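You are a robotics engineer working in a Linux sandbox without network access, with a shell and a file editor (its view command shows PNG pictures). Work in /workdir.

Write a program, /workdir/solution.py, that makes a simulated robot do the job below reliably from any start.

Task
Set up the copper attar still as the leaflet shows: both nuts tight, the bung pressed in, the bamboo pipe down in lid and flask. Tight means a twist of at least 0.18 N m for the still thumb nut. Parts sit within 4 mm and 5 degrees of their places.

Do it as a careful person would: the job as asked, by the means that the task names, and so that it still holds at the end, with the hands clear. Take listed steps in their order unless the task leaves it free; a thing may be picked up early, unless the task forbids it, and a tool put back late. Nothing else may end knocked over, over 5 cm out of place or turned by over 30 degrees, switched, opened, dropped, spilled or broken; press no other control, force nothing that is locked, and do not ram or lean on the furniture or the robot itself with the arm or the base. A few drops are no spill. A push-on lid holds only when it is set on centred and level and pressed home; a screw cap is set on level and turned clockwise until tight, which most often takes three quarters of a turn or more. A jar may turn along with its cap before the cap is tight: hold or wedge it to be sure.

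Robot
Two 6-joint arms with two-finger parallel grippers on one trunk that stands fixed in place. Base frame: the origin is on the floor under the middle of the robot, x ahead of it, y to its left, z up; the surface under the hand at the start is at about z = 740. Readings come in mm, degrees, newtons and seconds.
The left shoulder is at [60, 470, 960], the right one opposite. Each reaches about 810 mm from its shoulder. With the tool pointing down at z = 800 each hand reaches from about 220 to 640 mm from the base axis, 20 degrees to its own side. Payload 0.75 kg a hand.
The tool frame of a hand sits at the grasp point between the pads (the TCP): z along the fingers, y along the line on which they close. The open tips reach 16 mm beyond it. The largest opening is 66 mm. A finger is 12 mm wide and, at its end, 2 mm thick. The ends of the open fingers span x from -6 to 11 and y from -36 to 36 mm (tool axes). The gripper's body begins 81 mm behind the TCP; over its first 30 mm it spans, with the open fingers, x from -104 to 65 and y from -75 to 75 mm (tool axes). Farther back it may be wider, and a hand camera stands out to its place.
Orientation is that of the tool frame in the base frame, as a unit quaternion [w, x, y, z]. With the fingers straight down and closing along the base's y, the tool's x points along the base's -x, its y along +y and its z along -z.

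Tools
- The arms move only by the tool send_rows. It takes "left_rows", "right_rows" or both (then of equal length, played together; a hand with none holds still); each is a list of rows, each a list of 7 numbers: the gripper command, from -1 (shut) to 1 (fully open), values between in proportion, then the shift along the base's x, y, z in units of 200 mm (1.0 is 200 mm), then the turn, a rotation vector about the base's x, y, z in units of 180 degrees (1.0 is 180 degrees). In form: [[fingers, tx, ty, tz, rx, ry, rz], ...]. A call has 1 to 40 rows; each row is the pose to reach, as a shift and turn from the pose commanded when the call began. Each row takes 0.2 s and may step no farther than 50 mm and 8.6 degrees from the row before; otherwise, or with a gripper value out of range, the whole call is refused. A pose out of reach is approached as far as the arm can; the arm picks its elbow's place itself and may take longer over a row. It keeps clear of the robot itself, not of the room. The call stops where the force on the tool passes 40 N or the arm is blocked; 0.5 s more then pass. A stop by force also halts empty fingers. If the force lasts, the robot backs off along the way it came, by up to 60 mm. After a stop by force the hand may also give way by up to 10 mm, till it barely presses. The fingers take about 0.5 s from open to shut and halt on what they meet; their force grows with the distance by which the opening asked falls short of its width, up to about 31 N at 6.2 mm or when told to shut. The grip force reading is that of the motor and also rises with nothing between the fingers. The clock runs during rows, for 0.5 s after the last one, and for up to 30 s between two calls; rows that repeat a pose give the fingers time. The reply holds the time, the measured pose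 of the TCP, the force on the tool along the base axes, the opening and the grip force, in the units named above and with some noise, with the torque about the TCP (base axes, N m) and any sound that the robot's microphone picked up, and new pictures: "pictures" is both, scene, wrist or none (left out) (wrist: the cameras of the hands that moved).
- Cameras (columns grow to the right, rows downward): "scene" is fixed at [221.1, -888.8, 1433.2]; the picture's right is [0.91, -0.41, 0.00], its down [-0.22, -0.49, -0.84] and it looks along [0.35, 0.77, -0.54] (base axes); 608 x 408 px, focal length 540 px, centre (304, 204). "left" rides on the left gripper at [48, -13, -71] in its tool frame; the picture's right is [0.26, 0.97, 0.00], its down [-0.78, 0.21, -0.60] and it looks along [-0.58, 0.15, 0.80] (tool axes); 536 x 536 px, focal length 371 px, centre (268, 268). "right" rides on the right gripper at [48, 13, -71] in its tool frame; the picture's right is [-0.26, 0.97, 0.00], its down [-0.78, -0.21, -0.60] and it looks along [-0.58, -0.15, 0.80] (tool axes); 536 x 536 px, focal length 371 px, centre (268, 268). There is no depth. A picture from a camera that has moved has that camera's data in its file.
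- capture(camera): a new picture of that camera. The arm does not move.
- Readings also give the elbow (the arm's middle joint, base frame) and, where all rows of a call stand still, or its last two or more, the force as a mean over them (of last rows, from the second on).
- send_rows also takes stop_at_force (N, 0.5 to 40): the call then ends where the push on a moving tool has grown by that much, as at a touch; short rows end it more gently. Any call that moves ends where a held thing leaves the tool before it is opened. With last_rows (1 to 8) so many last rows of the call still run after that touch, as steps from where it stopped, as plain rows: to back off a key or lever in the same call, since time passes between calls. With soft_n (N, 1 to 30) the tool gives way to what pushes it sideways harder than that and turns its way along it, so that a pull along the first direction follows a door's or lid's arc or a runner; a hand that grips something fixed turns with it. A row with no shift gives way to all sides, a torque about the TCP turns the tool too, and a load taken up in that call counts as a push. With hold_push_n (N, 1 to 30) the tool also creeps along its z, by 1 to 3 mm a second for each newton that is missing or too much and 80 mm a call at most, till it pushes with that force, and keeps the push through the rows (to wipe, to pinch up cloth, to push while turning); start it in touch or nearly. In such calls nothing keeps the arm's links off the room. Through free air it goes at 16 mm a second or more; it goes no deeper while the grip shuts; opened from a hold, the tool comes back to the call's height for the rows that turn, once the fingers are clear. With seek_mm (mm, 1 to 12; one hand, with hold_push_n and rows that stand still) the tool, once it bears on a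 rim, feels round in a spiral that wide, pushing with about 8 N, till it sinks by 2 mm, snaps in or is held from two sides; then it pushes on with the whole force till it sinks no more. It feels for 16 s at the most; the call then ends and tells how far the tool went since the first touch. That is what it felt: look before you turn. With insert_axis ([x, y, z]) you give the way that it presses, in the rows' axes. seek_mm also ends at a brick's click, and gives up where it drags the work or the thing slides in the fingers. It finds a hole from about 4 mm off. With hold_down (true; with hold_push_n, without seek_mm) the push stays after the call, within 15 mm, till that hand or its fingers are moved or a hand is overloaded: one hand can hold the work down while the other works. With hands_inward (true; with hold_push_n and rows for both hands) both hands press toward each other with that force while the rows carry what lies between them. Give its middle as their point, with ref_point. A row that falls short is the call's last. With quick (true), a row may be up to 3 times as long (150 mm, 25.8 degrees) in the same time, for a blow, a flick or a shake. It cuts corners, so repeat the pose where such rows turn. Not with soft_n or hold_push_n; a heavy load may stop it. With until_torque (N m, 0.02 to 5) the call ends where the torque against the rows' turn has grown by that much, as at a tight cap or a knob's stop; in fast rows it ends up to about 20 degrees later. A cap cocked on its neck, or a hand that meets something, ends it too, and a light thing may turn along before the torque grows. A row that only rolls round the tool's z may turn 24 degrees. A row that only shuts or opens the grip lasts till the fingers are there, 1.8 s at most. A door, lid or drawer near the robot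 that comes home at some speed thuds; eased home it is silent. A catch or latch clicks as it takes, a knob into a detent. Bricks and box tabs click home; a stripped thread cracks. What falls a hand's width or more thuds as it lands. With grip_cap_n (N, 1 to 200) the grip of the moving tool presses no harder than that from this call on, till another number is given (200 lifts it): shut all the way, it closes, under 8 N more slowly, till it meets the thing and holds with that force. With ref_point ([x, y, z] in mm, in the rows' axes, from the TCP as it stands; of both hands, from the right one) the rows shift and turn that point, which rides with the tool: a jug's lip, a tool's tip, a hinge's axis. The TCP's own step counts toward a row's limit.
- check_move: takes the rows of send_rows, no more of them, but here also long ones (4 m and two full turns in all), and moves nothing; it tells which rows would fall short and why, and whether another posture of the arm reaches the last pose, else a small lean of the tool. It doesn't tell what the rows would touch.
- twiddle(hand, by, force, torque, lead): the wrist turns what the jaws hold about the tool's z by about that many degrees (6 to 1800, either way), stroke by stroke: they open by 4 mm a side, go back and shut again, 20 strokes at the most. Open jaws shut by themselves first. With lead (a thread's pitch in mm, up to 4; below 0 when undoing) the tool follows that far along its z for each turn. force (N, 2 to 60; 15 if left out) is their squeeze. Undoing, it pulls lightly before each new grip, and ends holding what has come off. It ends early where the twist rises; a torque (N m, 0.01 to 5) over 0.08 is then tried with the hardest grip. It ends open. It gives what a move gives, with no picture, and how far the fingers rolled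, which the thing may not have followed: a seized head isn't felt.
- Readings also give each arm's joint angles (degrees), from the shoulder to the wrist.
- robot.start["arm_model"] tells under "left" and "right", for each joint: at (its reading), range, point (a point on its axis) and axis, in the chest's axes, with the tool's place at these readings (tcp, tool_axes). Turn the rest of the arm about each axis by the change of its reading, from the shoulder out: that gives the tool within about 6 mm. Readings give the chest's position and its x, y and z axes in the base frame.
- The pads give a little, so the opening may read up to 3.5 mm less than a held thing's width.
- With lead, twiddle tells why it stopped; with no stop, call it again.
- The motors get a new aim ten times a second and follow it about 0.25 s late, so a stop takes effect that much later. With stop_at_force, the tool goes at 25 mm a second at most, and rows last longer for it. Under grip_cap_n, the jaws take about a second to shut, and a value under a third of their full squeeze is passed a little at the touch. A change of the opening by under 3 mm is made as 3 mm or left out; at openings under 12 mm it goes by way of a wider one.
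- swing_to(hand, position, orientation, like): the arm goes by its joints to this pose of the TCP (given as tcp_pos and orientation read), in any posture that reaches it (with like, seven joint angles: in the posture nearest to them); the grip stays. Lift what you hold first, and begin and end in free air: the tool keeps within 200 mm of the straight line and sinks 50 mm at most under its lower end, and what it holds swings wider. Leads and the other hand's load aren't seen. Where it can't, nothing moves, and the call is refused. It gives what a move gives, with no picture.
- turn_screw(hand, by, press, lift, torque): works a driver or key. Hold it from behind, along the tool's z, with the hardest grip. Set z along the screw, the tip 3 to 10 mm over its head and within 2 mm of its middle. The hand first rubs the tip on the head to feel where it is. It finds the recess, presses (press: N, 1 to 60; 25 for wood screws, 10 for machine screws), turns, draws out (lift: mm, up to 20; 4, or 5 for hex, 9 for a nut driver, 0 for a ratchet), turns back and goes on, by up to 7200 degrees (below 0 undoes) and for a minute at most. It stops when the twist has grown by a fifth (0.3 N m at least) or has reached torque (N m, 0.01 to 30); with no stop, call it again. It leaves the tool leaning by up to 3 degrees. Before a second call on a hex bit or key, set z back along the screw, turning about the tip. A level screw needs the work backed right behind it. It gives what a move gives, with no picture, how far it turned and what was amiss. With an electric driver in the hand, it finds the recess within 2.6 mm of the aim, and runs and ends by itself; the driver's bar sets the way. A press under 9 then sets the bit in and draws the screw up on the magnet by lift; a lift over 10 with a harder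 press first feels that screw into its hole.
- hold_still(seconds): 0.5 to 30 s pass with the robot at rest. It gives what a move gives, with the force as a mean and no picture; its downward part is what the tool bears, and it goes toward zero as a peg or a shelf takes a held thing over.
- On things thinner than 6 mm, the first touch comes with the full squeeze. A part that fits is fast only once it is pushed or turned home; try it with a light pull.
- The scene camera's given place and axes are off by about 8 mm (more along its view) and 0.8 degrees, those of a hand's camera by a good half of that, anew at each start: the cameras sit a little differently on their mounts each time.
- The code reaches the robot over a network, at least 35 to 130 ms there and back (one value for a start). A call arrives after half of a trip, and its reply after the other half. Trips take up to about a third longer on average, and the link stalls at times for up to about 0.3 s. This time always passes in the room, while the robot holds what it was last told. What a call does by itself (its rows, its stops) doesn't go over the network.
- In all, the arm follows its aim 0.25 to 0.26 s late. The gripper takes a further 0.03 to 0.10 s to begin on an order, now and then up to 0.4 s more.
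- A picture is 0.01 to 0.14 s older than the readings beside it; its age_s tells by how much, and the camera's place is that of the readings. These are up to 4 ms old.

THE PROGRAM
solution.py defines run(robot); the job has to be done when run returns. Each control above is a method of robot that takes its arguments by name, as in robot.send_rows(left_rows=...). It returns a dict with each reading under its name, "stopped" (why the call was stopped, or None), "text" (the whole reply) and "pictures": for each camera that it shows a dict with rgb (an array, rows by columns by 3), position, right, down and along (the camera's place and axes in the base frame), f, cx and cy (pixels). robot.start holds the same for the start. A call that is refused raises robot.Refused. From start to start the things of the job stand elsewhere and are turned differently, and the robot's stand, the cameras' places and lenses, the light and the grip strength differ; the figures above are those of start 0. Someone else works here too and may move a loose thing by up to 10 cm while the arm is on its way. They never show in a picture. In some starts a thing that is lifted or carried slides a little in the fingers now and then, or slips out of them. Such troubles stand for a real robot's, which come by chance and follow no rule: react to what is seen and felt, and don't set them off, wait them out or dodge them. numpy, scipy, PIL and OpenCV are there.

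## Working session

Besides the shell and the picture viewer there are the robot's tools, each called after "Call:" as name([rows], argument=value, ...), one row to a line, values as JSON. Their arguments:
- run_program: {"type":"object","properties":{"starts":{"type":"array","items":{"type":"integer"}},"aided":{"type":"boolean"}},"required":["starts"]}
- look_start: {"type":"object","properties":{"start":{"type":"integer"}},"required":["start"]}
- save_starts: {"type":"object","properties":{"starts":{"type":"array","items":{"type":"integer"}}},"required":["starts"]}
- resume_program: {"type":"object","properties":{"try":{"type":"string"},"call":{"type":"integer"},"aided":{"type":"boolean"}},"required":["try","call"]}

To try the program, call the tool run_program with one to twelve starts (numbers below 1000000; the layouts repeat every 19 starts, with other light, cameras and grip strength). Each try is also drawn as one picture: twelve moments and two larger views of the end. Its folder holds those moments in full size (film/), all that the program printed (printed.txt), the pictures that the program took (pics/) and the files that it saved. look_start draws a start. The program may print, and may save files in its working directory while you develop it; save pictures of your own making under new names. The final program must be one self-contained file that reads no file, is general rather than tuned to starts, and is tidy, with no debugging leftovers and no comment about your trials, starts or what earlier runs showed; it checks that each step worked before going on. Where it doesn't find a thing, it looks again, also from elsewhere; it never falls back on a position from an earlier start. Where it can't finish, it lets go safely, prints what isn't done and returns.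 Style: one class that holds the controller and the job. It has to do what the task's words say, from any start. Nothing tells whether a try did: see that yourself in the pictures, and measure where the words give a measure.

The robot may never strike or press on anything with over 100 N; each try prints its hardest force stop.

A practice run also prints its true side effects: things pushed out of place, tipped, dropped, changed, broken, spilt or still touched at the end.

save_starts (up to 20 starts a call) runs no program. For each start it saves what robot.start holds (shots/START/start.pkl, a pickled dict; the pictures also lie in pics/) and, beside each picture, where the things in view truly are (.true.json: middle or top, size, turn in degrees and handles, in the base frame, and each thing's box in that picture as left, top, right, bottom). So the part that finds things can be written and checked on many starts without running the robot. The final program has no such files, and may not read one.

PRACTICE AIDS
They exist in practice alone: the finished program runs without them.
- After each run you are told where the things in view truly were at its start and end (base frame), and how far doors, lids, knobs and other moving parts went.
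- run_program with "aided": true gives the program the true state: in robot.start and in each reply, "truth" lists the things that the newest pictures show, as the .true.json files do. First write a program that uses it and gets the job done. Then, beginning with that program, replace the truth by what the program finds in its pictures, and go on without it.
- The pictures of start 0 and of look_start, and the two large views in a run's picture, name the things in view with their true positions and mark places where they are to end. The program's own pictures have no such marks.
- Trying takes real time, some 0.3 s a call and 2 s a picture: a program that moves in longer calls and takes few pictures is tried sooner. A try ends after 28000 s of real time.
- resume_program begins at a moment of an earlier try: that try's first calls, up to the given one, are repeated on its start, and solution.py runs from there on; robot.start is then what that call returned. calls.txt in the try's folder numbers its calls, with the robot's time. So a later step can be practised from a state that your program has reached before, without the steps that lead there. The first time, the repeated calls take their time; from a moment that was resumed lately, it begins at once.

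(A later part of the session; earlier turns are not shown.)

```bash
cd /workdir && cat src/f_class_move.py; cat src/h_class_work.py src/z_run.py
```

```text
class StillBuilder:
    """Moves the arms, keeps track of the parts and puts the still together."""

    def __init__(self, robot):
        self.robot = robot
        self.reply = robot.start
        self.arms = [
            Record(name=name, side=side, body=body_points(side), error=np.zeros(18), foot=SAME, tip=SAME,
                   nominal=None, mount=None, grey=None,
                   command=None, aim=None, slack=np.zeros(6), trim=np.zeros(6), in_step=False,
                   opening=66.0, held=None, in_hand=None)
            for name, side in (("left", 1), ("right", -1))]
        self.working = None
        self.things = {}
        self.built = ["stove"]

    # ------------------------------------------------------------ moving

    def reading(self, arm, what):
        return np.array(self.reply[f"{arm.name}_{what}"])

    def read_pose(self, arm):
        pose = shift(*self.reading(arm, "tcp_pos"))
        pose[:3, :3] = Rotation.from_quat(self.reading(arm, "orientation")[[1, 2, 3, 0]]).as_matrix()
        return pose

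    def joints(self, arm):
        return joint_angles(arm.side, self.read_pose(arm))

    def tool(self, arm, joints=None):
        """Where the tool truly is at these joint readings (by default: now)."""
        joints = self.joints(arm) if joints is None else joints
        return arm.foot @ tool_pose(arm.side, joints + arm.error[:6]) @ arm.tip

    @staticmethod
    def solve(arm, poses):
        """The joint readings at which the tool truly has these poses."""
        return joint_angles(arm.side, inverse(arm.foot) @ poses @ inverse(arm.tip)) - arm.error[:6]

    def swing(self, arm, joints):
        """An absolute move through free air, after which the commanded pose is known."""
        pose = tool_pose(arm.side, joints)
        orientation = Rotation.from_matrix(pose[:3, :3]).as_quat()[[3, 0, 1, 2]]
        self.reply = self.robot.swing_to(hand=arm.name, position=pose[:3, 3].tolist(),
                                         orientation=orientation.tolist())
        arm.command, arm.aim, arm.in_step = pose, self.joints(arm), True
        arm.trim = np.zeros(6)

    def send(self, arm, commands, **options):
        """Plays commanded poses as rows; tells whether all of them were played."""
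        poses = [arm.command]
        for command in commands:
            poses += self.between(poses[-1], command, 40)
        for first in range(1, len(poses), 20):
            batch = poses[first:first + 20]
            steps = [difference(pose, arm.command) / np.repeat([200, 180], 3) for pose in batch]
            rows = [[float(np.clip(arm.opening / 33 - 1, -1, 1)), *step.tolist()] for step in steps]
            self.reply = self.robot.send_rows(**{f"{arm.name}_rows": rows}, **options)
            arm.command = batch[-1]
            if self.reply["stopped"] or "out of reach" in self.reply["text"]:
                arm.command, arm.aim, arm.in_step = self.read_pose(arm), self.joints(arm), False
                return False
        return True

    def follow(self, arm, path, rest=1, **options):
        """Goes through joint readings, a row for each, allowing for sag and friction."""
        commands = []
        for joints in path:
            arm.slack = np.clip(arm.slack + (joints - arm.aim) / 0.15, -1, 1)
            arm.aim = joints
            sag, friction = servo_lag(joints)
            commands.append(tool_pose(arm.side, joints - sag + friction * arm.slack + arm.trim))
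        return self.send(arm, commands + commands[-1:] * rest, **options)

    @staticmethod
    def between(start, goal, pace):
        """Poses on the straight way to the goal, at most pace mm or a fifth as many degrees apart."""
        way = difference(goal, start)
        count = int(max(length(way[:3]), 5 * length(way[3:])) / pace) + 1
        return [about(start[:3, 3], motion(way * (k + 1) / count)) @ start for k in range(count)]

    def glide(self, arm, goal, pace=8, **options):
        """Moves the tool along a straight line, as far as the joints allow."""
        poses = np.array(self.between(self.tool(arm, arm.aim), goal, pace))
        return self.follow(arm, np.clip(self.solve(arm, poses), JOINT_LOW - 2, JOINT_HIGH + 2), **options)

    def settle(self, arm, goal, within, tries=6):
        """Brings the tool to a pose, backing off a little and coming again until it is there."""
        self.glide(arm, goal)
        joints = arm.aim
        back = np.array([0.5, 1, -0.6, 0.6, 0.6, 0.8]) * 0.6
        for attempt in range(tries):
            if length(difference(goal, self.tool(arm))[:3]) < within:
                return
            arm.trim = np.clip(arm.trim + (joints - self.joints(arm)) * (0.4 if attempt else 0.7), -2, 2)
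            self.follow(arm, [joints - back * part for part in (1, 1, 1, 0.6, 0.3, 0)])

    def set_fingers(self, arm, opening):
        arm.opening = opening
        self.send(arm, [arm.command] * 3)

    def free_room(self, *left_out):
        held = [arm.held for arm in self.arms]
        return height_maps([thing for name, thing in self.things.items() if name not in (*held, *left_out)])

    def hand_clearance(self, arm, maps, poses, joints):
        """How clear the hand, its load and the forearm stay at each pose."""
        points = [arm.body, finger_points(self.reading(arm, "finger_gap"))]
        if arm.held:
            points.append(apply(arm.in_hand, self.things[arm.held].shape.points[::4]))
        return clearance(maps, np.hstack([carried(poses, np.vstack(points)), forearm_points(poses, joints)]))

    def raised(self, arm, joints, height):
        """The posture with the tool lifted to a height, and drawn in where the arm is too short."""
        pose = self.tool(arm, joints)
        pose[Z, 3] = max(pose[Z, 3], height)
        inward = -turn(Z, joints[0])[:3, X]
        while self.solve(arm, pose)[2] < min(JOINT_LOW[2], joints[2] - 0.1):
            pose = shift(*inward * 3) @ pose
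        return np.clip(self.solve(arm, pose), JOINT_LOW - 2, JOINT_HIGH + 2)

    def route(self, arm, goal, height, pace):
        """Joint readings, a row apart, that lead up to a height, across and down to the goal."""
        stops = np.array([arm.aim, self.raised(arm, arm.aim, height), self.raised(arm, goal, height), goal])
        path = []
        for start, end in zip(stops, stops[1:]):
            way = difference(self.tool(arm, end), self.tool(arm, start))
            extent = max(length(way[:3]), 5 * length(way[3:]), 4 * abs(end - start).max())
            even = np.linspace(0, 1, 2 + int(1.3 * extent / pace))[1:, None]
            path += list(start + (end - start) * (even - 0.05 * np.sin(2 * np.pi * even)))

    def travel(self, arm, goal):
        """Takes the hand to a pose by the lowest route that keeps clear of things."""
        if self.working is not None and self.working is not arm:
            self.park(self.working)
        self.working = arm
        if not arm.in_step:
            self.swing(arm, self.raised(arm, arm.aim, self.tool(arm)[Z, 3] + 15))
        maps, joints, routes = self.free_room(), self.solve(arm, goal), []
        joints = np.clip(joints, JOINT_LOW - 2, JOINT_HIGH + 2)
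        for height in TABLE + np.arange(0, 401, 40):
            path = np.vstack([arm.aim, self.route(arm, joints, height, 12)])
            kept = self.hand_clearance(arm, maps, np.array([self.tool(arm, q) for q in path]), path)
            steps = np.arange(len(kept))
            wanted = np.minimum(np.minimum(kept[0] + steps, kept[-1] + steps[::-1]) - 2, MARGINS[-1])
            routes.append((np.maximum(wanted - kept, 0).sum(), height))
            if routes[-1][0] == 0:
                break
        return self.follow(arm, self.route(arm, joints, min(routes)[1], 24 if arm.held else 38))

    def park(self, arm):
        self.travel(arm, reach_pose(arm.side, *PARKED))

    # ------------------------------------------------------------ planning

    def posture_costs(self, arm, maps, poses, stroke, opening):
        """How awkward each tool pose is, with a straight stroke upward from it (inf: impossible)."""
        joints, costs = self.solve(arm, poses), np.full(poses.shape[:-2], np.inf)
        room = np.minimum(joint_room(joints), joint_room(self.solve(arm, shift(z=stroke) @ poses)))
        tilt = lean(poses @ DOWN)
        able = (room > 0) & (tilt < 62)
        costs[able] = (tilt[able] / 22) ** 2 + 20 / (1 + room[able]) + crowding(maps, poses[able], arm.body, opening)
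        costs[able] += np.where(clearance(maps, forearm_points(poses[able], joints[able])) < 10, np.inf, 0)
        return costs

    def grasp_costs(self, name, maps, poses, stroke):
        """Posture costs of a part's grasps, by arm, grip, tilt and yaw."""
        return np.array([[self.posture_costs(arm, maps, tools, stroke, hold.opening)
                          for tools, hold in zip(poses, GRIPS[name.split()[0]])] for arm in self.arms])

    def seat_pose(self, name):
        return self.things[SEATS[name].base].pose @ SEATS[name].at

    def free_spots(self, name, maps):
        """Places on the table with room to set a part down, spread over what the arms reach."""
        room = cv2.distanceTransform((maps[0] < TABLE + 1).astype(np.uint8), cv2.DIST_L2, 5) * CELL
        needed = length(shape_of(name).points[:, :2]).max() + 10
        spots = []
        for x, y in itertools.product((230, 390), range(-560, 560, 160)):
            block_of = np.stack(np.meshgrid(x + np.arange(0, 160, 8), y + np.arange(0, 160, 8)), axis=-1).reshape(-1, 2)
            spare = np.minimum(room[map_cells(block_of)], block_of[:, X] - 190) - needed
            if spare.max() > 0:
                spots.append(shift(*block_of[np.minimum(spare, 50).argmax()], TABLE))
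        return spots

    def plan(self, name, aside=False):
        """Chooses arm and grasp for taking a part to its seat, or to a spot from where that works better."""
        thing, maps = self.things[name], self.free_room(name)
        if not thing.shape.period:
            level = np.cross(UP, thing.pose[:3, Z]) @ thing.pose[:3, :3]
            thing.pose = thing.pose @ turn(Z, np.degrees(np.arctan2(level[Y], level[X])))
        grasps, own = grasps_of(name)
        period = thing.shape.period
        picking = own + self.grasp_costs(name, maps, thing.pose @ grasps, 40)
        placing = self.grasp_costs(name, maps, self.seat_pose(name) @ grasps, SEATS[name].gates[0] + 12)
        placing = best_by_symmetry(placing, period)
        options = [] if aside else [(picking + placing, None)]
        if aside or options[0][0].min() > picking.min() + placing.min() + 5 or np.isinf(options[0][0].min()):
            for spot in self.free_spots(name, maps):
                there = self.grasp_costs(name, maps, spot @ grasps, 40)
                for yaw in range(0, period or 1, 10):
                    turned_there = np.roll(there, -yaw // 10, axis=-1)
                    onward = (own + turned_there + placing).min() - own.min() + 4
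                    options.append((picking + best_by_symmetry(turned_there, period) + onward, spot @ turn(Z, yaw)))
        costs, spot = min(options, key=lambda option: option[0].min(), default=(np.array(np.inf), None))
        if np.isinf(costs.min()):
            raise Trouble(f"no grasp takes the {name} to its place")
        choice = np.unravel_index(costs.argmin(), costs.shape)
        return Record(arm=self.arms[choice[0]], hold=GRIPS[name.split()[0]][choice[1]],
                      grasp=grasps[choice[1:]], spot=spot, cost=costs.min())

    # ------------------------------------------------------------ handling

    def confirm(self, arm, name):
        """Looks at a part from where the hand is, and corrects its place."""
        before = self.things[name].pose
        spread = SLIDING * (1, 1, 1, 1, 1, bool(shape_of(name).period))
        score = self.best_pose([self.photograph(arm)], name, [before], spread, (10, 6, 4))
        if score < SEEN:
            self.things[name].pose = before
            raise Trouble(f"the {name} isn't where it was")
        return length(difference(self.things[name].pose, before)[:3])

    def pick(self, name, plan):
        arm = plan.arm

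        def at_grasp(height=0.0):
            return shift(z=height) @ self.things[name].pose @ plan.grasp

        arm.opening = 66
        self.travel(arm, at_grasp(40))
        self.confirm(arm, name)
        arm.opening = plan.hold.opening
        self.settle(arm, at_grasp(30), 2)
        self.settle(arm, at_grasp(2), 2, tries=2)
        self.confirm(arm, name)
        self.settle(arm, at_grasp(), 0.8, tries=4)
        self.set_fingers(arm, plan.hold.width + 3)
        self.set_fingers(arm, 0)
        if abs(self.reading(arm, "finger_gap") + 1.5 - plan.hold.width) > 4.5:
            self.let_go(arm, plan.hold.opening)
            raise Trouble(f"the fingers missed the {name}")
        arm.held, arm.in_hand = name, inverse(self.tool(arm)) @ self.things[name].pose
        self.glide(arm, at_grasp(40), 5)

    def let_go(self, arm, opening):
        gap = self.reading(arm, "finger_gap")
        self.set_fingers(arm, gap + 4)
        self.set_fingers(arm, max(opening, gap + 8))
        if arm.held:
            self.things[arm.held].pose = self.tool(arm) @ arm.in_hand
        arm.held, arm.trim, arm.aim = None, np.zeros(6), self.joints(arm)
        self.glide(arm, shift(z=45) @ self.tool(arm), 6)

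    def measure_hold(self, arm, base=None):
        """Sees how the held part sits in the fingers, and how far from its known place the base shows."""
        name, view = arm.held, self.photograph(arm)
        tool = self.tool(arm, view.joints)
        pads = tool @ shift(3, 0, 13)
        results = []
        for tip in [SAME] + [turn(axis, angle) for axis, angle in ((X, 7), (X, -7), (Y, 12), (Y, -12), (Y, 25), (Y, -25))]:
            self.things[name].pose = pads @ tip @ inverse(pads) @ tool @ arm.in_hand
            self.fit([view], [self.group([name], IN_FINGERS, pads)], (10, 10, 6, 4, 4))
            results.append((self.agreement([view], name), self.things[name].pose))
            if results[-1][0] > SURE:
                break
        score, self.things[name].pose = max(results, key=lambda result: result[0])
        arm.in_hand = inverse(tool) @ self.things[name].pose
        if base is None:
            return SAME
        known = {part: self.things[part].pose for part in self.built}
        self.fit([view], [self.group(self.built, CAMERA_DRIFT, shift(*tool[:3, 3]))], (8, 5, 4))
        drift = self.things[base].pose @ inverse(known[base])
        for part, pose in known.items():
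            self.things[part].pose = pose
        return drift

    def handiest(self, arm, goal, stroke, opening):
        """Of the poses that put the held part at the goal, the one that suits the arm best."""
        goals = goal @ turn(Z, np.arange(0, 360, shape_of(arm.held).period or 5))
        costs = self.posture_costs(arm, self.free_room(), goals @ inverse(arm.in_hand), stroke, opening)
        return goals[costs.argmin()]

    def lower(self, arm, goal, start, end):
        """Lowers the held part from one height over its goal to another; tells how high it stays."""
        tool = goal @ inverse(arm.in_hand)
        height = start
        while height > end:
            height = max(end, height - (5 if start - height < 15 or height - end < 15 else 12))
            self.glide(arm, shift(z=height) @ tool, 3)
            error = difference(self.tool(arm), shift(z=height) @ tool)
            DEBUG and print("   low %.0f" % height, error[:3].round(1), end=";")
            if error[Z] > 4:
                break
        return height + error[Z]

    def place(self, name, plan):
        arm, seated = plan.arm, plan.spot is None
        gates = SEATS[name].gates if seated else (2,)
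        goal = self.handiest(arm, self.seat_pose(name) if seated else plan.spot, gates[0] + 12, plan.hold.opening)
        self.travel(arm, shift(z=gates[0] + 12) @ goal @ inverse(arm.in_hand))
        base = SEATS[name].base if seated else None
        seen = self.measure_hold(arm, base) @ goal
        for gate, end in zip(gates, [gate + 3 for gate in gates[1:]] + [-3]):
            self.settle(arm, shift(z=gate + 3) @ seen @ inverse(arm.in_hand), 1)
            seen = self.measure_hold(arm, base) @ goal
            self.settle(arm, shift(z=gate + 2) @ seen @ inverse(arm.in_hand), 0.6)
            self.lower(arm, seen, gate + 2, end)
        self.let_go(arm, plan.hold.opening)

    def inspect(self, name):
        """Looks at a part in its seat; gives how well it shows, and its offset from the seat."""
        views = self.look_at(name, [], 2)
        goal = self.seat_pose(name)
        period = shape_of(name).period
        if period and abs((heading(inverse(goal) @ self.things[name].pose) + 90) % 360) > 180 and period == 180:
            goal = goal @ turn(Z, 180)
        score = self.best_pose(views, name, [goal, self.things[name].pose], IN_SEAT * (1, 1, 1, 1, 1, bool(period)), (10, 6, 4, 3), SURE)
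        return score, inverse(goal) @ self.things[name].pose

def run(robot):
    StillBuilder(robot).run()
```

```bash
cd /workdir && cat src/g_class_see.py
```

```text
    # ------------------------------------------------------------ seeing

    def photograph(self, arm):
        picture = self.robot.capture(camera=arm.name)["pictures"][arm.name]
        if arm.mount is None:
            arm.mount = arm.nominal = inverse(self.read_pose(arm)) @ camera_pose(picture)
        joints = joint_angles(arm.side, camera_pose(picture) @ inverse(arm.nominal))
        view = Record(arm=arm, joints=joints, gap=self.reading(arm, "finger_gap"), rgb=picture["rgb"],
                      lens=np.array([picture["f"], picture["cx"] - 0.5, picture["cy"] - 0.5]))
        if arm.grey is not None:
            self.develop(view)
        return view

    @staticmethod
    def develop(view):
        """Adds what the searches work on; the colour flags are 0 where the fingers hide the scene."""
        view.image = cv2.GaussianBlur(16 * np.sqrt(view.rgb.astype(np.float32)), (0, 0), 0.7)
        view.flags = colour_flags(view.rgb, view.arm.grey) * ~finger_mask(view.arm.mount, view)

    def camera(self, view):
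        return self.tool(view.arm, view.joints) @ view.arm.mount

    def calibrate_camera(self, arm):
        """Finds how the camera sits on the hand, from the fingers against the wall."""
        fits = []
        for place in FACING_WALL:
            self.travel(arm, reach_pose(arm.side, *place))
            views = []
            for opening in (20, 43, 66):
                self.set_fingers(arm, opening)
                views.append(self.photograph(arm))
            fits.append(fit_mount(views, arm.mount))
            if fits[-1][1] > 0.85:
                break
        arm.mount = max(fits, key=lambda fit: fit[1])[0]

    def survey(self, arm):
        """Pictures of the arm's half of the table, from many sides."""
        views = []
        for place in SURVEY:
            pose = reach_pose(arm.side, *place)[None]
            if self.hand_clearance(arm, self.free_room(), pose, self.solve(arm, pose))[0] == MARGINS[-1]:
                self.travel(arm, pose[0])
                views.append(self.photograph(arm))
        return views

    def edges_in(self, view, name, border=-4):
        """The points of a thing's outline that a picture should show, a few pixels apart."""
        thing, camera = self.things[name], self.camera(view)
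        eye, turned_by = camera[:3, 3], thing.pose[:3, :3].T
        points, tangents, outward, colours, rim = outline(thing.shape, apply(inverse(thing.pose), eye))
        points = apply(thing.pose, points)
        local = apply(inverse(camera), points)
        pixels, scale = project(view.lens, local), view.lens[0] / np.maximum(local[:, Z], 1)
        use = (local[:, Z] > 20) & (abs(pixels - view.lens[1:]) < view.lens[1:] + border).all(axis=1)
        use = np.flatnonzero(use & (np.arange(len(use)) * 0.618 % 1 < scale * EDGE_STEP / 2.5))
        if border < 0 and len(use):
            use = use[sample(view.flags, pixels[use, None])[:, 0] > 0]
        for other in self.things.values():
            to_eye = eye - points[use]
            use = use[first_hit(other, points[use], unit(to_eye)) > length(to_eye)]
        normals = edge_normals(view.lens, local[use], tangents[use] @ turned_by @ camera[:3, :3])
        inward = -(normals * local[use, :2]).sum(axis=1) / local[use, Z]
        slopes = np.c_[normals, inward] @ camera[:3, :3].T * scale[use, None]
        sign = np.where((slopes * (outward[use] @ turned_by)).sum(axis=1) < 0, -1, 1)[:, None]
        return Record(points=points[use], pixels=pixels[use], normals=normals * sign, slopes=slopes * sign,
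                      colours=colours[use], rim=rim[use], scale=scale[use], count=len(use))

    def match(self, view, name, reach):
        """How far the picture's edges lie from a thing's outline, and the weight of each finding."""
        seen = self.edges_in(view, name, reach if reach > 10 else -4)
        if seen.count < 8:
            return seen, np.zeros(seen.count), np.zeros(seen.count)
        if reach > 10:
            moved, score = best_shift(view.flags, seen, reach)
            return seen, seen.normals @ moved, np.full(seen.count, max(score - 0.2, 0) / seen.count)
        offsets, found = find_edges(view.image, seen.pixels, seen.normals, reach, 5, view.flags, seen.colours)
        return seen, offsets, found * np.where(seen.rim, 1, 0.5) / (2 + 0.5 * seen.scale ** 2)

    def agreement(self, views, name):
        """The share of a thing's outline that the pictures show where it should be."""
        agreeing, total = 0, 5
        for view in views:
            seen, offsets, weights = self.match(view, name, 4)
            worth = np.where(seen.rim, 1, 0.3)
            agreeing += worth[(weights > 0) & (abs(offsets) < 0.8 + 0.5 * seen.scale)].sum()
            total += worth.sum()
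        return agreeing / total

    def group(self, names, spread, frame=None):
        """Things that a fit moves as one, by about this spread along and round the frame's axes."""
        first = self.things[names[0]]
        frame = shift(*apply(first.pose, first.shape.middle)) if frame is None else frame
        return Record(names=names, spread=np.array(spread, float), frame=frame)

    def fit(self, views, groups, reaches, calibrate=False):
        """Moves groups of things, and if asked the arms' errors, till outlines lie on the pictures' edges."""
        spread = np.concatenate([ARM_ERROR_SPREAD * calibrate] * 2 + [group.spread for group in groups])
        state = np.zeros(len(spread))
        state[:36] = np.concatenate([arm.error / ARM_ERROR_SPREAD for arm in self.arms])
        for reach in reaches:
            rows = []
            for view, (k, group) in itertools.product(views, enumerate(groups)):
                arm, first = view.arm, 18 * (view.arm.side < 0)
                screws = np.vstack([joint_screws(arm.side, view.joints + arm.error[:6]),
                                    frame_screws(shift(*shoulder(arm.side))),
                                    frame_screws(self.tool(arm, view.joints))])
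                for name in group.names:
                    seen, offsets, weights = self.match(view, name, reach)
                    pull = np.c_[seen.slopes, np.cross(seen.points, seen.slopes)]
                    slopes = np.zeros((seen.count, len(spread)))
                    slopes[:, first:first + 18] = -pull @ screws.T
                    slopes[:, 36 + 6 * k:42 + 6 * k] = pull @ frame_screws(group.frame).T
                    rows.append((slopes * spread, offsets, weights))
            step = robust_step(*map(np.concatenate, zip(*rows)), state, max(0.6, reach / 5))
            state += step
            step *= spread
            for arm, change in zip(self.arms, step[:36].reshape(2, 18)):
                arm.error = arm.error + change
                arm.foot, arm.tip = about(shoulder(arm.side), motion(arm.error[6:12])), motion(arm.error[12:])
            for group, change in zip(groups, step[36:].reshape(-1, 6)):
                moved = group.frame @ motion(change) @ inverse(group.frame)
                group.frame = moved @ group.frame
                for name in group.names:
                    self.things[name].pose = moved @ self.things[name].pose

    def suppose(self, name, pose):
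        self.things[name] = Record(shape=shape_of(name), pose=pose)

    def likely_poses(self, views, name, attitudes, count):
        """Where on the table the pictures' colours fit a thing's ground plan, in any of the attitudes."""
        shape, layers = shape_of(name), {}
        cameras = [inverse(self.camera(view)) for view in views]
        yaws = turn(Z, np.arange(0, shape.period or 1, 5))
        poses = [yaw @ attitude for attitude in attitudes for yaw in yaws]
        best, which = np.zeros(VOTE_CELLS, np.float32), np.zeros(VOTE_CELLS, int)
        for k, pose in enumerate(poses):
            score = np.zeros(VOTE_CELLS, np.float32)
            marks = plan_marks(shape, pose)
            for colour, height, inside, outside in marks:
                if (colour, height) not in layers:
                    layers[colour, height] = colour_layer(views, cameras, colour, TABLE + height)
                for (i, j), add in ((inside, np.add), (outside, np.subtract)):
                    add(score, layers[colour, height][i:i + VOTE_CELLS[0], j:j + VOTE_CELLS[1]], out=score)
            score /= len(marks)
            which[score > best] = k
            best = np.maximum(best, score)
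        peaks = np.argwhere((best == cv2.dilate(best, np.ones((9, 9), np.uint8))) & (best > 0.06))
        peaks = sorted(peaks, key=lambda peak: -best[tuple(peak)])[:count]
        return [shift(*VOTE_CORNER + VOTE_CELL * peak, TABLE) @ poses[which[tuple(peak)]] for peak in peaks]

    def find_landmark(self, views, name):
        """A rough place for a large thing, from pictures whose cameras may be degrees off."""
        guesses = []
        for view in views[::2]:
            guesses += [pose for pose in self.likely_poses([view], name, [SAME], 1)
                        if all(length(difference(pose, guess)) > 40 for guess in guesses)]

        def support(pose):
            self.suppose(name, pose)
            scores = (best_shift(view.flags, self.edges_in(view, name, 50), 50)[1] for view in views)
            return 0 if self.overlaps(name, 0.5) else sum(score ** 2 for score in scores)

        if guesses:
            self.suppose(name, max(guesses, key=support))

    def overlaps(self, name, share):
        """Whether a thing's middle is nearer to another's than this share of their sizes."""
        thing = self.things[name]
        return any(length((apply(other.pose, other.shape.middle) - apply(thing.pose, thing.shape.middle))[:2])
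                   < share * 2 * min(other.shape.radius, thing.shape.radius)
                   for other in self.things.values() if other is not thing)

    def calibrate_arms(self, views):
        """Finds the joints' true zeros, as those with which all pictures agree on the landmarks."""
        for arm in self.arms:
            own = [view for view in views if view.arm is arm]
            table = [(x, y, TABLE) for x in range(260, 640, 12) for y in range(-560, 561, 12)]
            greys = np.vstack([sample(view.rgb * ~finger_mask(arm.mount, view)[..., None],
                                      project(view.lens, apply(inverse(self.camera(view)), table))[None])[0]
                               for view in own])
            arm.grey = table_grey(greys[greys.min(axis=1) > 0])
            for view in own:
                self.develop(view)
        for name in LANDMARKS:
            self.find_landmark(views, name)
        self.fit(views, [self.group([name], SLIDING) for name in self.things], (60, 30, 14), calibrate=True)

    def best_pose(self, views, name, guesses, spread, reaches, enough=1.0):
        """Fits a thing from each guess and keeps the best; tells how well that agrees with the pictures."""
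        best, best_pose = 0.0, None
        for guess in guesses:
            self.suppose(name, guess)
            self.fit(views, [self.group([name], spread)], reaches)
            score = self.agreement(views, name)
            if best_pose is None or score > best:
                best, best_pose = score, self.things[name].pose
            if best > enough:
                break
        if best_pose is not None:
            self.suppose(name, best_pose)
        return best

    def find_attitude(self, views, name):
        """Tries a thing that may have tipped over every way up, where it lies."""
        thing = self.things[name]
        views = sorted(views, key=lambda view: -self.edges_in(view, name).count)[:4]
        tips = [SAME, turn(Y, 180)] + [turn(Z, yaw) @ turn(Y, tilt) for tilt in (47, 95) for yaw in range(0, 360, 45)]
        middle = apply(thing.pose, thing.shape.middle)
        guesses = [shift(*middle) @ tip @ shift(*-thing.shape.middle) for tip in tips]
        score = self.best_pose(views, name, guesses, TUMBLING, (12, 7, 5, 3))
        if lean(self.things[name].pose) > 15:
            return score
        middle = apply(self.things[name].pose, thing.shape.middle)
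        return self.best_pose(views, name, [shift(*middle - thing.shape.middle)], SLIDING + (0, 0, 5, 0, 0, 0), (4, 3))

    def find(self, views, name):
        """Searches the pictures for a thing anywhere on the table; tells whether it was found."""
        self.things.pop(name, None)
        heights, points = self.free_room()[0], shape_of(name).points

        def stands_free(pose):
            placed = apply(pose, points)
            return (placed[:, Z] < heights[map_cells(placed)] - 2).mean() < 0.3

        guesses = self.likely_poses(views, name, [shift(z=z) for z in STANDS_AT.get(name, (0,))], 30)
        guesses = list(filter(stands_free, guesses))[:8]
        if name in NUTS:
            results = []
            for guess in guesses[:4]:
                if self.best_pose(views, name, [guess], SLIDING + (0, 0, 5, 0, 0, 0), (8, 4)) > 0.2:
                    self.find_attitude(views, name)
                results.append((self.agreement(views, name), self.things[name].pose))
                if results[-1][0] > SURE:
                    break
            score, self.things[name].pose = max(results, key=lambda result: result[0])
        else:
            flips = turn(Z, [0, 180] if shape_of(name).period == 360 else [0])
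            guesses = [guess @ flip for guess in guesses for flip in flips]
            score = self.best_pose(views, name, guesses, SLIDING, (8, 4), SURE)
        if score < SEEN:
            self.things.pop(name, None)
        return score >= SEEN

    def viewpoints(self, arm, name, taken):
        """Tool poses from which the arm can look at a thing, and how much each would show."""
        thing = self.things[name]
        middle = apply(thing.pose, thing.shape.middle)
        ahead = middle - shoulder(arm.side)
        facing = shift(*middle) @ turn(Z, np.degrees(np.arctan2(ahead[Y], ahead[X])))
        poses = np.array([facing @ turn(X, roll) @ turn(Y, -tilt) @ turn(Z, yaw) @ DOWN
                          @ shift(*-apply(arm.mount, UP * (distance + thing.shape.radius)))
                          for roll in (-20, 0, 20) for tilt in (-20, 0, 15, 30, 45)
                          for yaw in range(-150, 151, 50) for distance in (120, 170, 260)])
        joints = self.solve(arm, poses)
        poses, joints = poses[joint_room(joints) > 0], joints[joint_room(joints) > 0]
        eyes = (poses @ arm.mount)[:, :3, 3]
        points = apply(thing.pose, thing.shape.points[::1 + len(thing.shape.points) // 60])
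        rays = unit(eyes[:, None] - points).reshape(-1, 3)
        shown = np.ones(len(rays), bool)
        for other in self.things.values():
            if other is not thing:
                shown &= np.isinf(first_hit(other, np.tile(points, (len(eyes), 1)), rays))
        directions = unit(eyes - middle)
        worth = shown.reshape(len(eyes), len(points)).mean(axis=1) - length(eyes - middle) / 700
        worth -= abs(directions[:, Z] - 0.85) / 2 + abs(joints - arm.aim).max(axis=1) / 1000
        for view in taken:
            worth -= 0.5 * np.maximum(0, 1 - length(directions - unit(self.camera(view)[:3, 3] - middle)) / 0.7)
        clear = self.hand_clearance(arm, self.free_room(), poses, joints) == MARGINS[-1]
        return [(value, arm, pose) for value, pose in zip(worth[clear], poses[clear])]

    def look_at(self, name, views, count=1):
        """Adds close pictures of a thing's place, each from a new side."""
        for _ in range(count):
            choices = [choice for arm in self.arms if not arm.held for choice in self.viewpoints(arm, name, views)]
            if choices:
                _, arm, pose = max(choices, key=lambda choice: choice[0] + 0.15 * (choice[1] is self.working))
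                arm.opening = 66
                self.travel(arm, pose)
                views = views + [self.photograph(arm)]
        return views

    def take_stock(self):
        """Calibrates cameras and arms, and finds everything on the table."""
        views = []
        for arm in self.arms:
            self.swing(arm, self.solve(arm, reach_pose(arm.side, *PARKED)))
        for arm in reversed(self.arms):
            self.calibrate_camera(arm)
            views += self.survey(arm)
        self.calibrate_arms(views)
        self.things = {}
        for name in [name for name in SHAPES if name != "nut"]:
            self.find(views, name)
        self.fit(views, [self.group([name], SLIDING) for name in self.things], (6, 4, 3), calibrate=True)
        for name in NUTS:
            self.find(views, name)
        return views
```

```bash
cd /workdir && cat dev/hooks.py dev/x_a.py dev/build.sh dev/sub.py dev/sh.py dev/off.py dev/tr.py; ls dev runs shots | head -120
```

```text
# ---- dev hooks
import time as _t, pickle as _pk
DEBUG=True
np.set_printoptions(suppress=True,linewidth=200)
_N={'clay stove':'stove','spirit burner':'burner','still pot':'pot','steam sieve':'sieve','petal basket':'basket','sealing ring':'ring','still lid':'lid','cooling tub':'tub','receiver flask':'flask','bamboo pipe':'pipe','still thumb nut':'nut','cork bung':'bung','nut holder':'holder','pipe holder':'rack','leaflet':'leaflet'}
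def _f(a,n=1): return '('+','.join('%.*f'%(n,x) for x in a)+')'
_LOG=open('dev.txt','w')
_print=print
def print(*a,**k): _print(*a,**k,file=_LOG,flush=True)
def _state(b): return dict(arms=[dict(vars(a)) for a in b.arms],things={n:t.pose for n,t in b.things.items()},rest={k:v for k,v in vars(b).items() if k not in('arms','things','robot','reply','working')},working=b.working and b.working.name)
def save(b,tag):
    _pk.dump(_state(b),open('state_%s.pkl'%tag,'wb'));print('\n== saved',tag,'call',b.robot.n,'t=%d'%b.reply['time_s'],'cpu %d'%_t.process_time())
def restore(b,f):
    s=_pk.load(open(f,'rb'))
    for a,d in zip(b.arms,s['arms']): vars(a).update(d);a.body=body_points(a.side)
    for n,p in s['things'].items(): b.suppose(n,p)
    vars(b).update(s['rest']);b.working=b.arms[s['working']=='right']
def _wrap(name,show):
    f=getattr(StillBuilder,name)
    def g(self,*a,**k):
        r=f(self,*a,**k);show(self,r,*a,**k);return r
    setattr(StillBuilder,name,g)
_last={}
_V=open('views.pkl','wb')
def _snap(b,tag,n=1):
    _pk.dump((tag,b.robot.n,_state(b),[(c,v.arm.name,v.joints,v.gap,v.lens) for c,v in _last['v'][-n:]]),_V);_V.flush()
_wrap('photograph',lambda b,r,*a:_last.update(v=(_last.get('v',[])+[(b.robot.n,r)])[-4:]))
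_wrap('agreement',lambda b,r,*a:_last.update(s=r))
_wrap('plan',lambda b,r,n,*a,**k:print(' plan',n,r.arm.name,'cost %.1f'%r.cost,'tilt %.0f'%lean(r.grasp@DOWN),'w',r.hold.width,'at',_f(b.things[n].pose[:3,3],0),'lean %.0f'%lean(b.things[n].pose),'' if r.spot is None else 'via'+_f(r.spot[:2,3],0)) or _last.update(g=r.grasp))
_wrap('confirm',lambda b,r,a,n:print('  confirm#%d %.2f d%.1f'%(b.robot.n,_last['s'],r),end='') or _snap(b,'confirm '+n))
_wrap('pick',lambda b,r,n,p:print('  gap',b.reading(p.arm,'finger_gap'),'sag',_f(difference(b.tool(p.arm),b.tool(p.arm,p.arm.aim)))))
_P=shift(3,0,13)
_wrap('measure_hold',lambda b,r,a,*k:print('  hold#%d %.2f'%(b.robot.n,b.agreement([_last['v'][-1][1]],a.held)),_f(difference(inverse(_P)@a.in_hand@_last.get('g',inverse(a.in_hand))@_P,SAME)),'drift',_f(difference(r@b.tool(a),b.tool(a))),'q',_f(b.joints(a),0)) or _snap(b,'hold '+a.held))
_wrap('inspect',lambda b,r,n:print('\n  inspect#%d %.2f'%(b.robot.n,r[0]),_f(difference(r[1],SAME))) or _snap(b,'inspect '+n,2))
_wrap('send',lambda b,r,*a,**k:r or print('  STOP#%d'%b.robot.n,b.reply['stopped'],[l for l in b.reply['text'].split('\n') if 'reach' in l]))
def _sound(b,r,*a,**k):
    for k,v in b.reply.items():
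        if 'sound' in k or 'heard' in k: print('  SOUND#%d'%b.robot.n,v)
_wrap('send',_sound)
def run(robot):
    b=StillBuilder(Logged(robot));V=b.take_stock()
    print({n:round(float(b.agreement(V,n)),2) for n in b.things},[(_f(b.things[n].pose[:3,3]),int(lean(b.things[n].pose))) for n in NUTS if n in b.things])
    for n in SEATS:
        if n in NUTS: continue
        save(b,n)
        try:
            while True:
                p=b.plan(n);b.pick(n,p);b.measure_hold(p.arm);b.place(n,p)
                if p.spot is None: break
            b.inspect(n);b.built.append(n)
        except Trouble as e: print('TROUBLE',e);return
    save(b,'end')
#!/bin/bash
# concatenates the sources; with an argument, solution.py becomes a dev wrapper round that experiment
cd /workdir; cat src/*.py > dev/still.py
if [ -n "$1" ]; then (cat dev/still.py; echo; echo "import sys; sys.path.insert(0,'/workdir/dev'); from logw import Logged"; cat dev/hooks.py dev/$1) > solution.py; else cp dev/still.py solution.py; fi
python3 -m py_compile solution.py; wc -l solution.py
import os
os.chdir('/workdir/src')
def sub(f,a,b,c=1):
    f=[x for x in os.listdir('.') if x.startswith(f) and x.endswith('.py')][0]
    s=open(f).read();assert a in s,(f,a);open(f,'w').write(s.replace(a,b,c))
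def cut(f,a,z,b):
    "replace from a up to (not including) z"
    f=[x for x in os.listdir('.') if x.startswith(f) and x.endswith('.py')][0]
    s=open(f).read();i=s.index(a);j=s.index(z,i+1) if z else len(s);open(f,'w').write(s[:i]+b+s[j:])
"""sh.py run call... : overlays of the snapshots"""
from off import *
def snaps(d):
    d='/workdir/runs/'+d;f=open(d+'/views.pkl','rb');pics={e[0]:e[3]['pictures'] for e in load(d) if e[1]=='capture'};out={}
    while True:
        try: tag,n,s,vs=pickle.load(f)
        except EOFError: return out
        b=StillBuilder(Record(start={}))
        for a,x in zip(b.arms,s['arms']): vars(a).update(x)
        for k,p in s['things'].items(): b.suppose(k,p)
        vars(b).update(s['rest'])
        for c,a,q,gap,lens in vs:
            v=Record(arm=b.arms[a=='right'],joints=q,gap=gap,lens=lens,rgb=pics[c][a]['rgb'],tag=tag,n=c);out[c]=(b,v)
if __name__=='__main__':
    ims=[];lab=[];sc=float(os.environ.get('SC',1))
    for a in sys.argv[1:]:
        if 'start' in a: S=snaps(a);continue
        b,v=S[max(k for k in S if k<=int(a))];b.develop(v);ims.append(draw(b,v,sc));lab.append('%d %s'%(v.n,v.tag))
    mont(ims,'../v/m.png',int(os.environ.get('C',3)),1,lab)
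"""offline helpers: rebuild a StillBuilder and its views from a log"""
import sys,time,pickle,os,glob
from still import *
import still
from logw import load
from mont import mont
NAMES={'clay stove':'stove','spirit burner':'burner','still pot':'pot','steam sieve':'sieve','petal basket':'basket','sealing ring':'ring','still lid':'lid','cooling tub':'tub','receiver flask':'flask','bamboo pipe':'pipe','still thumb nut':'nut','cork bung':'bung','nut holder':'holder','pipe holder':'rack','leaflet':'leaflet'}
def things_of(r):
    t=r.get('truth') or [];return t['things'] if isinstance(t,dict) else t
def survey_of(d,n=22):
    L=load(d);b=StillBuilder(Record(start=L[0][3]));views=[];wall={'left':[],'right':[]};tr={}
    for _,name,kw,r in L:
        for x in things_of(r):
            if x['name'] in NAMES: tr[NAMES[x['name']],tuple(np.round(np.array(x['centre'])/5))]=x
        if name=='capture':
            b.robot=Record(capture=lambda **k:r);arm=b.arms[kw['camera']=='right'];v=b.photograph(arm)
            (wall[arm.name] if lean(b.tool(arm))<133 and b.tool(arm)[2,3]>1060 else views).append(v)
            if len(views)==n: break
        elif 'left_tcp_pos' in r: b.reply=r
    for arm in b.arms: arm.mount,q=fit_mount(wall[arm.name][:3],arm.mount);arm.q=q
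    return b,views,[(k[0],x) for k,x in tr.items()]
def err(b,name,tr):
    t=b.things[name];m=apply(t.pose,[0,0,t.shape.middle[2]]);c=[x for k,x in tr if k==name.split()[0]]
    if not c: return name+'?'
    x=min(c,key=lambda x:length(m-x['centre']));p=t.shape.period
    return '%s(%.1f,%.1f%s)'%(name,*(m-x['centre'])[:2],',%.1f'%((heading(t.pose)-x['yaw']+p/2)%p-p/2) if p else ',z%.1f,t%d/%d'%(m[2]-x['centre'][2],lean(t.pose),x['tilt']) if 'nut' in name or lean(t.pose)>3 else '')
def draw(b,v,sc=1.5,names=None):
    im=cv2.resize(v.rgb[...,::-1],None,fx=sc,fy=sc,interpolation=cv2.INTER_CUBIC)
    for n in names or b.things:
        s,o,w=b.match(v,n,4)
        for (x,y),ok,rim in zip((s.pixels+.5)*sc-.5,(w>0)&(abs(o)<.8+.5*s.scale),s.rim): cv2.circle(im,(int(x*8),int(y*8)),6,((0,255,0) if rim else (255,255,0)) if ok else (255,0,255),-1,16,3)
    return im
def closeups(items,name,per=4,size=440,dots=True,also=()):
    "items: (b,view); the nearest well-seen views of a part, from different sides"
    c=[]
    for b,v in items:
        for n in b.things:
            if n.split()[0]!=name: continue
            t=b.things[n];C=b.camera(v);P=apply(inverse(C)@t.pose,t.shape.points);uv=project(v.lens,P);ok=sample(v.flags,uv[:,None])[:,0]>0;e=apply(inverse(t.pose),C[:3,3])-t.shape.middle
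            if not t.shape.period: e=np.array([length(e[:2]),0,e[2]])
            c.append((ok.mean()**4/length(e),unit(e),b,v,uv,n))
    c.sort(key=lambda a:-a[0]);ch=[];ims=[]
    for a in c:
        if all(a[1]@x[1]<.97 for x in ch) and len(ch)<per: ch.append(a)
    for _,_,b,v,uv,n in ch:
        uv=uv.clip(0,535);m=(uv.max(0)+uv.min(0))/2;sc=size/np.ptp(uv,axis=0).max()/1.2
        A=np.array([[-sc,0,size/2+sc*m[0]],[0,-sc,size/2+sc*m[1]]]);im=cv2.warpAffine(v.rgb[...,::-1],A,(size,size),flags=cv2.INTER_CUBIC)
        for k in (n,*also):
            s=b.edges_in(v,k)
            for (x,y),rim in zip(s.pixels@A[:,:2].T+A[:,2],s.rim): dots and cv2.circle(im,(int(x*8),int(y*8)),6,(0,255,0) if rim else (255,255,0),-1,16,3)
        ims.append(im)
    return ims
from off import *
for d in sys.argv[1:]:
    last={}
    for n,name,kw,r in load('/workdir/runs/'+d):
        for x in things_of(r):
            k=NAMES.get(x['name'],x['name']);v=(x['centre'],x['tilt'],x['yaw'] if k in('pot','lid','pipe','nut','stove') else 0)
            if k in last and v not in last[k]: print('#%d'%n,k,*map(int,v[0]),'t%d y%d'%v[1:],{a:b for a,b in x.items() if a not in('name','centre','size','yaw','tilt','box','foot_top_z')} or '',end='; ')
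            last.setdefault(k,[]).append(v)
    print()
dev:
__pycache__
ba.pkl
ba.py
ba2.pkl
ba2.py
ba3.pkl
build.sh
geo.py
hooks.py
k1.py
kin.py
lay.py
logw.py
models0.py
mont.py
mv.py
o1.py
o2.py
o3.py
o4.pkl
o4.py
o5.py
o6.py
o7.py
o8.py
off.py
rz.py
sh.py
still.py
sub.py
sv.py
t1.py
t2.py
t3.py
t4.py
t5.py
t6.py
t7.py
t8.py
t9.py
tr.py
x_a.py
x_survey.py

runs:
002_start11
003_start0
004_start17
005_start6
006_start0
006_start10
006_start14
006_start3
007_start0
008_start0
009_start0
009_start14
010_start0
011_start15
012_start11
012_start15
012_start22
012_start8
013_start0
013_start11

shots:
0
1
10
11
12
13
14
15
16
17
18
2
3
4
5
6
7
8
9
```

View /workdir/start0/pics/000_scene.png

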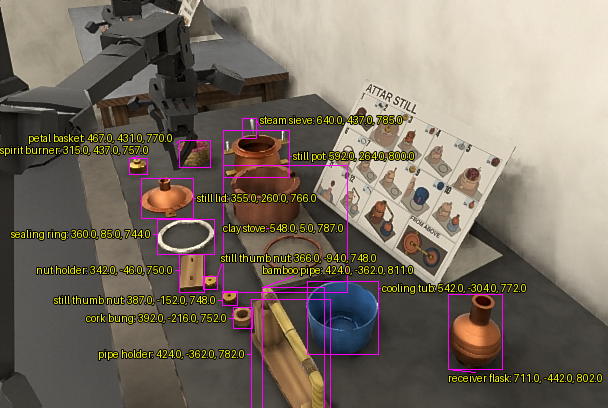

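```bash
cd /workdir && cat runs/013_start0/dev.txt | cut -c1-420; cat dev/logw.py
```

```text
{'stove': 0.86, 'leaflet': 0.92, 'pot': 0.77, 'lid': 0.92, 'tub': 0.91, 'flask': 0.84, 'basket': 0.82, 'ring': 0.85, 'rack': 0.78, 'pipe': 0.77, 'sieve': 0.84, 'holder': 0.89, 'burner': 0.86, 'bung': 0.93, 'nut 1': 0.79, 'nut 2': 0.77} [('(366.8,-89.1,739.4)', 0), ('(388.4,-146.8,739.5)', 0)]

== saved burner call 62 t=113 cpu 43
 plan burner left cost 6.9 tilt 10 w 17 at (312,442,740) lean 0 
  confirm#65 0.85 d0.4  confirm#69 0.82 d0.0  gap 16.4 sag (-0.5,1.7,1.1,0.2,0.1,0.5)
  hold#75 0.79 (-0.2,0.0,-0.4,0.3,-0.9,-0.0) drift (0.0,0.0,0.0,0.0,-0.0,-0.0) q (-7,8,133,-1,48,-6)
  hold#79 0.79 (-0.7,0.2,-0.5,-2.1,-5.5,-0.3) drift (-0.6,-0.2,3.4,-0.0,-0.1,-0.0) q (-39,57,46,5,66,157)
  hold#82 0.73 (-0.8,0.3,-0.3,-3.0,-5.5,-0.5) drift (-0.1,0.0,3.3,-0.0,-0.0,0.0) q (-41,55,52,9,59,154)
   low 3 [ 1.6 -1.7  1.4];   low -2 [ 1.3 -0.8  3. ];   low -3 [ 1.3 -0.8  4. ];
  inspect#98 0.59 (-1.1,-0.1,4.4,-1.6,1.9,0.0)

== saved pot call 98 t=210 cpu 46
 plan pot left cost 3.1 tilt 10 w 15 at (590,272,740) lean 0 
  confirm#101 0.78 d0.1  confirm#104 0.76 d0.4  gap 15.2 sag (-4.3,1.7,-9.5,0.5,1.6,-0.2)
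  hold#110 0.73 (-1.1,-0.3,0.4,1.1,-0.5,-2.3) drift (0.0,0.0,0.0,0.0,0.0,-0.0) q (-20,35,76,7,62,138)
  hold#112 0.74 (-0.8,-0.5,-0.6,1.0,0.1,-2.4) drift (0.2,0.1,-0.0,0.1,-0.0,0.0) q (-38,44,47,8,83,127)
  hold#118 0.74 (-4.2,-0.9,0.8,6.2,2.2,-4.8) drift (0.2,0.1,-0.1,0.1,0.0,-0.0) q (-38,43,48,8,81,127)
   low 39 [ 1.3  1.6 -3.3];   low 34 [ 1.1  1.8 -0.4];   low 29 [1.4 1.4 1.2];   low 24 [1.1 1.6 0.8];   low 19 [ 1.4  1.4 -0.1];   low 15 [1.6 1.3 0.1];  hold#134 0.71 (-0.6,-0.7,-1.7,0.1,1.4,-3.0) drift (-0.0,0.1,-0.2,-0.0,0.1,-0.1) q (-36,42,56,2,72,132)
   low 9 [ 1.4  2.  -1.6];   low 4 [2.3 1.  1.2];   low -1 [3.1 1.  5.2];
  inspect#152 0.84 (1.1,-2.5,2.3,0.1,-0.1,0.7)

== saved sieve call 152 t=303 cpu 49
 plan sieve left cost 5.3 tilt 25 w 9.6 at (637,445,740) lean 0 
  confirm#154 0.79 d0.4  confirm#157 0.75 d0.0  gap 9.0 sag (-0.8,0.3,-2.6,0.2,0.7,-0.5)
  hold#163 0.92 (0.0,-0.1,-0.8,0.1,-0.5,-0.5) drift (0.0,0.0,0.0,0.0,0.0,-0.0) q (-6,35,80,10,40,-21)
  hold#166 0.60 (1.4,1.2,0.7,-1.7,-2.1,0.2) drift (-0.4,0.1,-0.2,-0.1,0.0,0.0) q (-32,40,45,-5,70,18)
  hold#174 0.90 (0.3,0.3,-1.0,-1.9,5.0,0.0) drift (-0.4,0.3,-0.3,-0.1,0.1,-0.0) q (-35,42,42,-8,72,17)
   low 94 [ 0.9 -2.6  4.9];
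  inspect#190 0.31 (-4.4,-2.6,102.6,-0.8,0.5,-150.0)

== saved basket call 190 t=375 cpu 53
 plan basket left cost 7.6 tilt 35 w 19 at (464,437,740) lean 0 
  confirm#193 0.81 d1.1  confirm#197 0.85 d0.2  gap 17.7 sag (0.3,-0.2,0.3,-0.4,-0.1,0.0)
  hold#206 0.86 (0.2,0.0,0.5,-0.2,-0.3,-0.1) drift (0.0,0.0,0.0,0.0,0.0,-0.0) q (-23,23,110,43,55,-120)
  hold#210 0.82 (0.3,-0.0,0.5,-0.2,-0.2,-0.1) drift (0.0,-0.0,0.0,0.0,0.0,-0.0) q (-37,32,47,-3,64,5)
  hold#217 0.81 (0.3,-0.0,0.5,-0.2,-0.3,-0.1) drift (-0.1,-0.0,-0.0,0.0,0.0,-0.0) q (-37,32,49,-4,62,6)
   low 74 [ 0.9 -0.4 -4.7];   low 69 [ 0.7  0.  -2.4];   low 64 [ 0.1  0.4 -2.1];   low 52 [ 0.3 -0.   3.6];   low 40 [-0.4  0.6  5.6];  SOUND#227 thud

  inspect#234 0.03 (4.2,-0.1,40.3,2.7,-6.1,-49.7)

== saved ring call 234 t=456 cpu 57
TROUBLE no grasp takes the ring to its place
import pickle, os, numpy as np
class Logged:
    """dev wrapper: logs all calls and replies (pictures without pixels) to log.pkl"""
    def __init__(s,robot):
        s._r=robot; s.start=robot.start; s.Refused=robot.Refused; s.n=0
        s._f=open('log.pkl','wb'); s._put('start',{},robot.start)
    def _put(s,name,kw,r):
        r=dict(r)
        if r.get('pictures'):
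            import cv2
            r['pictures']={k:{a:(b if a!='rgb' else cv2.imencode('.png',b[...,::-1],[cv2.IMWRITE_PNG_COMPRESSION,1])[1]) for a,b in v.items()} for k,v in r['pictures'].items()}
        pickle.dump((s.n,name,kw,r),s._f); s._f.flush()
    def __getattr__(s,name):
        f=getattr(s._r,name)
        def g(**kw):
            r=f(**kw)
            if name!='check_move': s.n+=1
            s._put(name,kw,r); return r
        return g
def load(d):
    import cv2,glob
    if isinstance(d,int): d=glob.glob('/workdir/runs/%03d_*'%d)[0]
    out=[]
    with open(d+'/log.pkl','rb') as f:
        while True:
            try: e=pickle.load(f)
            except EOFError: break
            for v in (e[3].get('pictures') or {}).values(): v['rgb']=np.ascontiguousarray(cv2.imdecode(v['rgb'],1)[...,::-1])
            out.append(e)
    return out
```

```bash
cd /workdir/dev && export OMP_NUM_THREADS=1 && SC=1.1 C=3 python3 sh.py 013_start0 79 82 98 118 134 152
```

```text
(no output)
```

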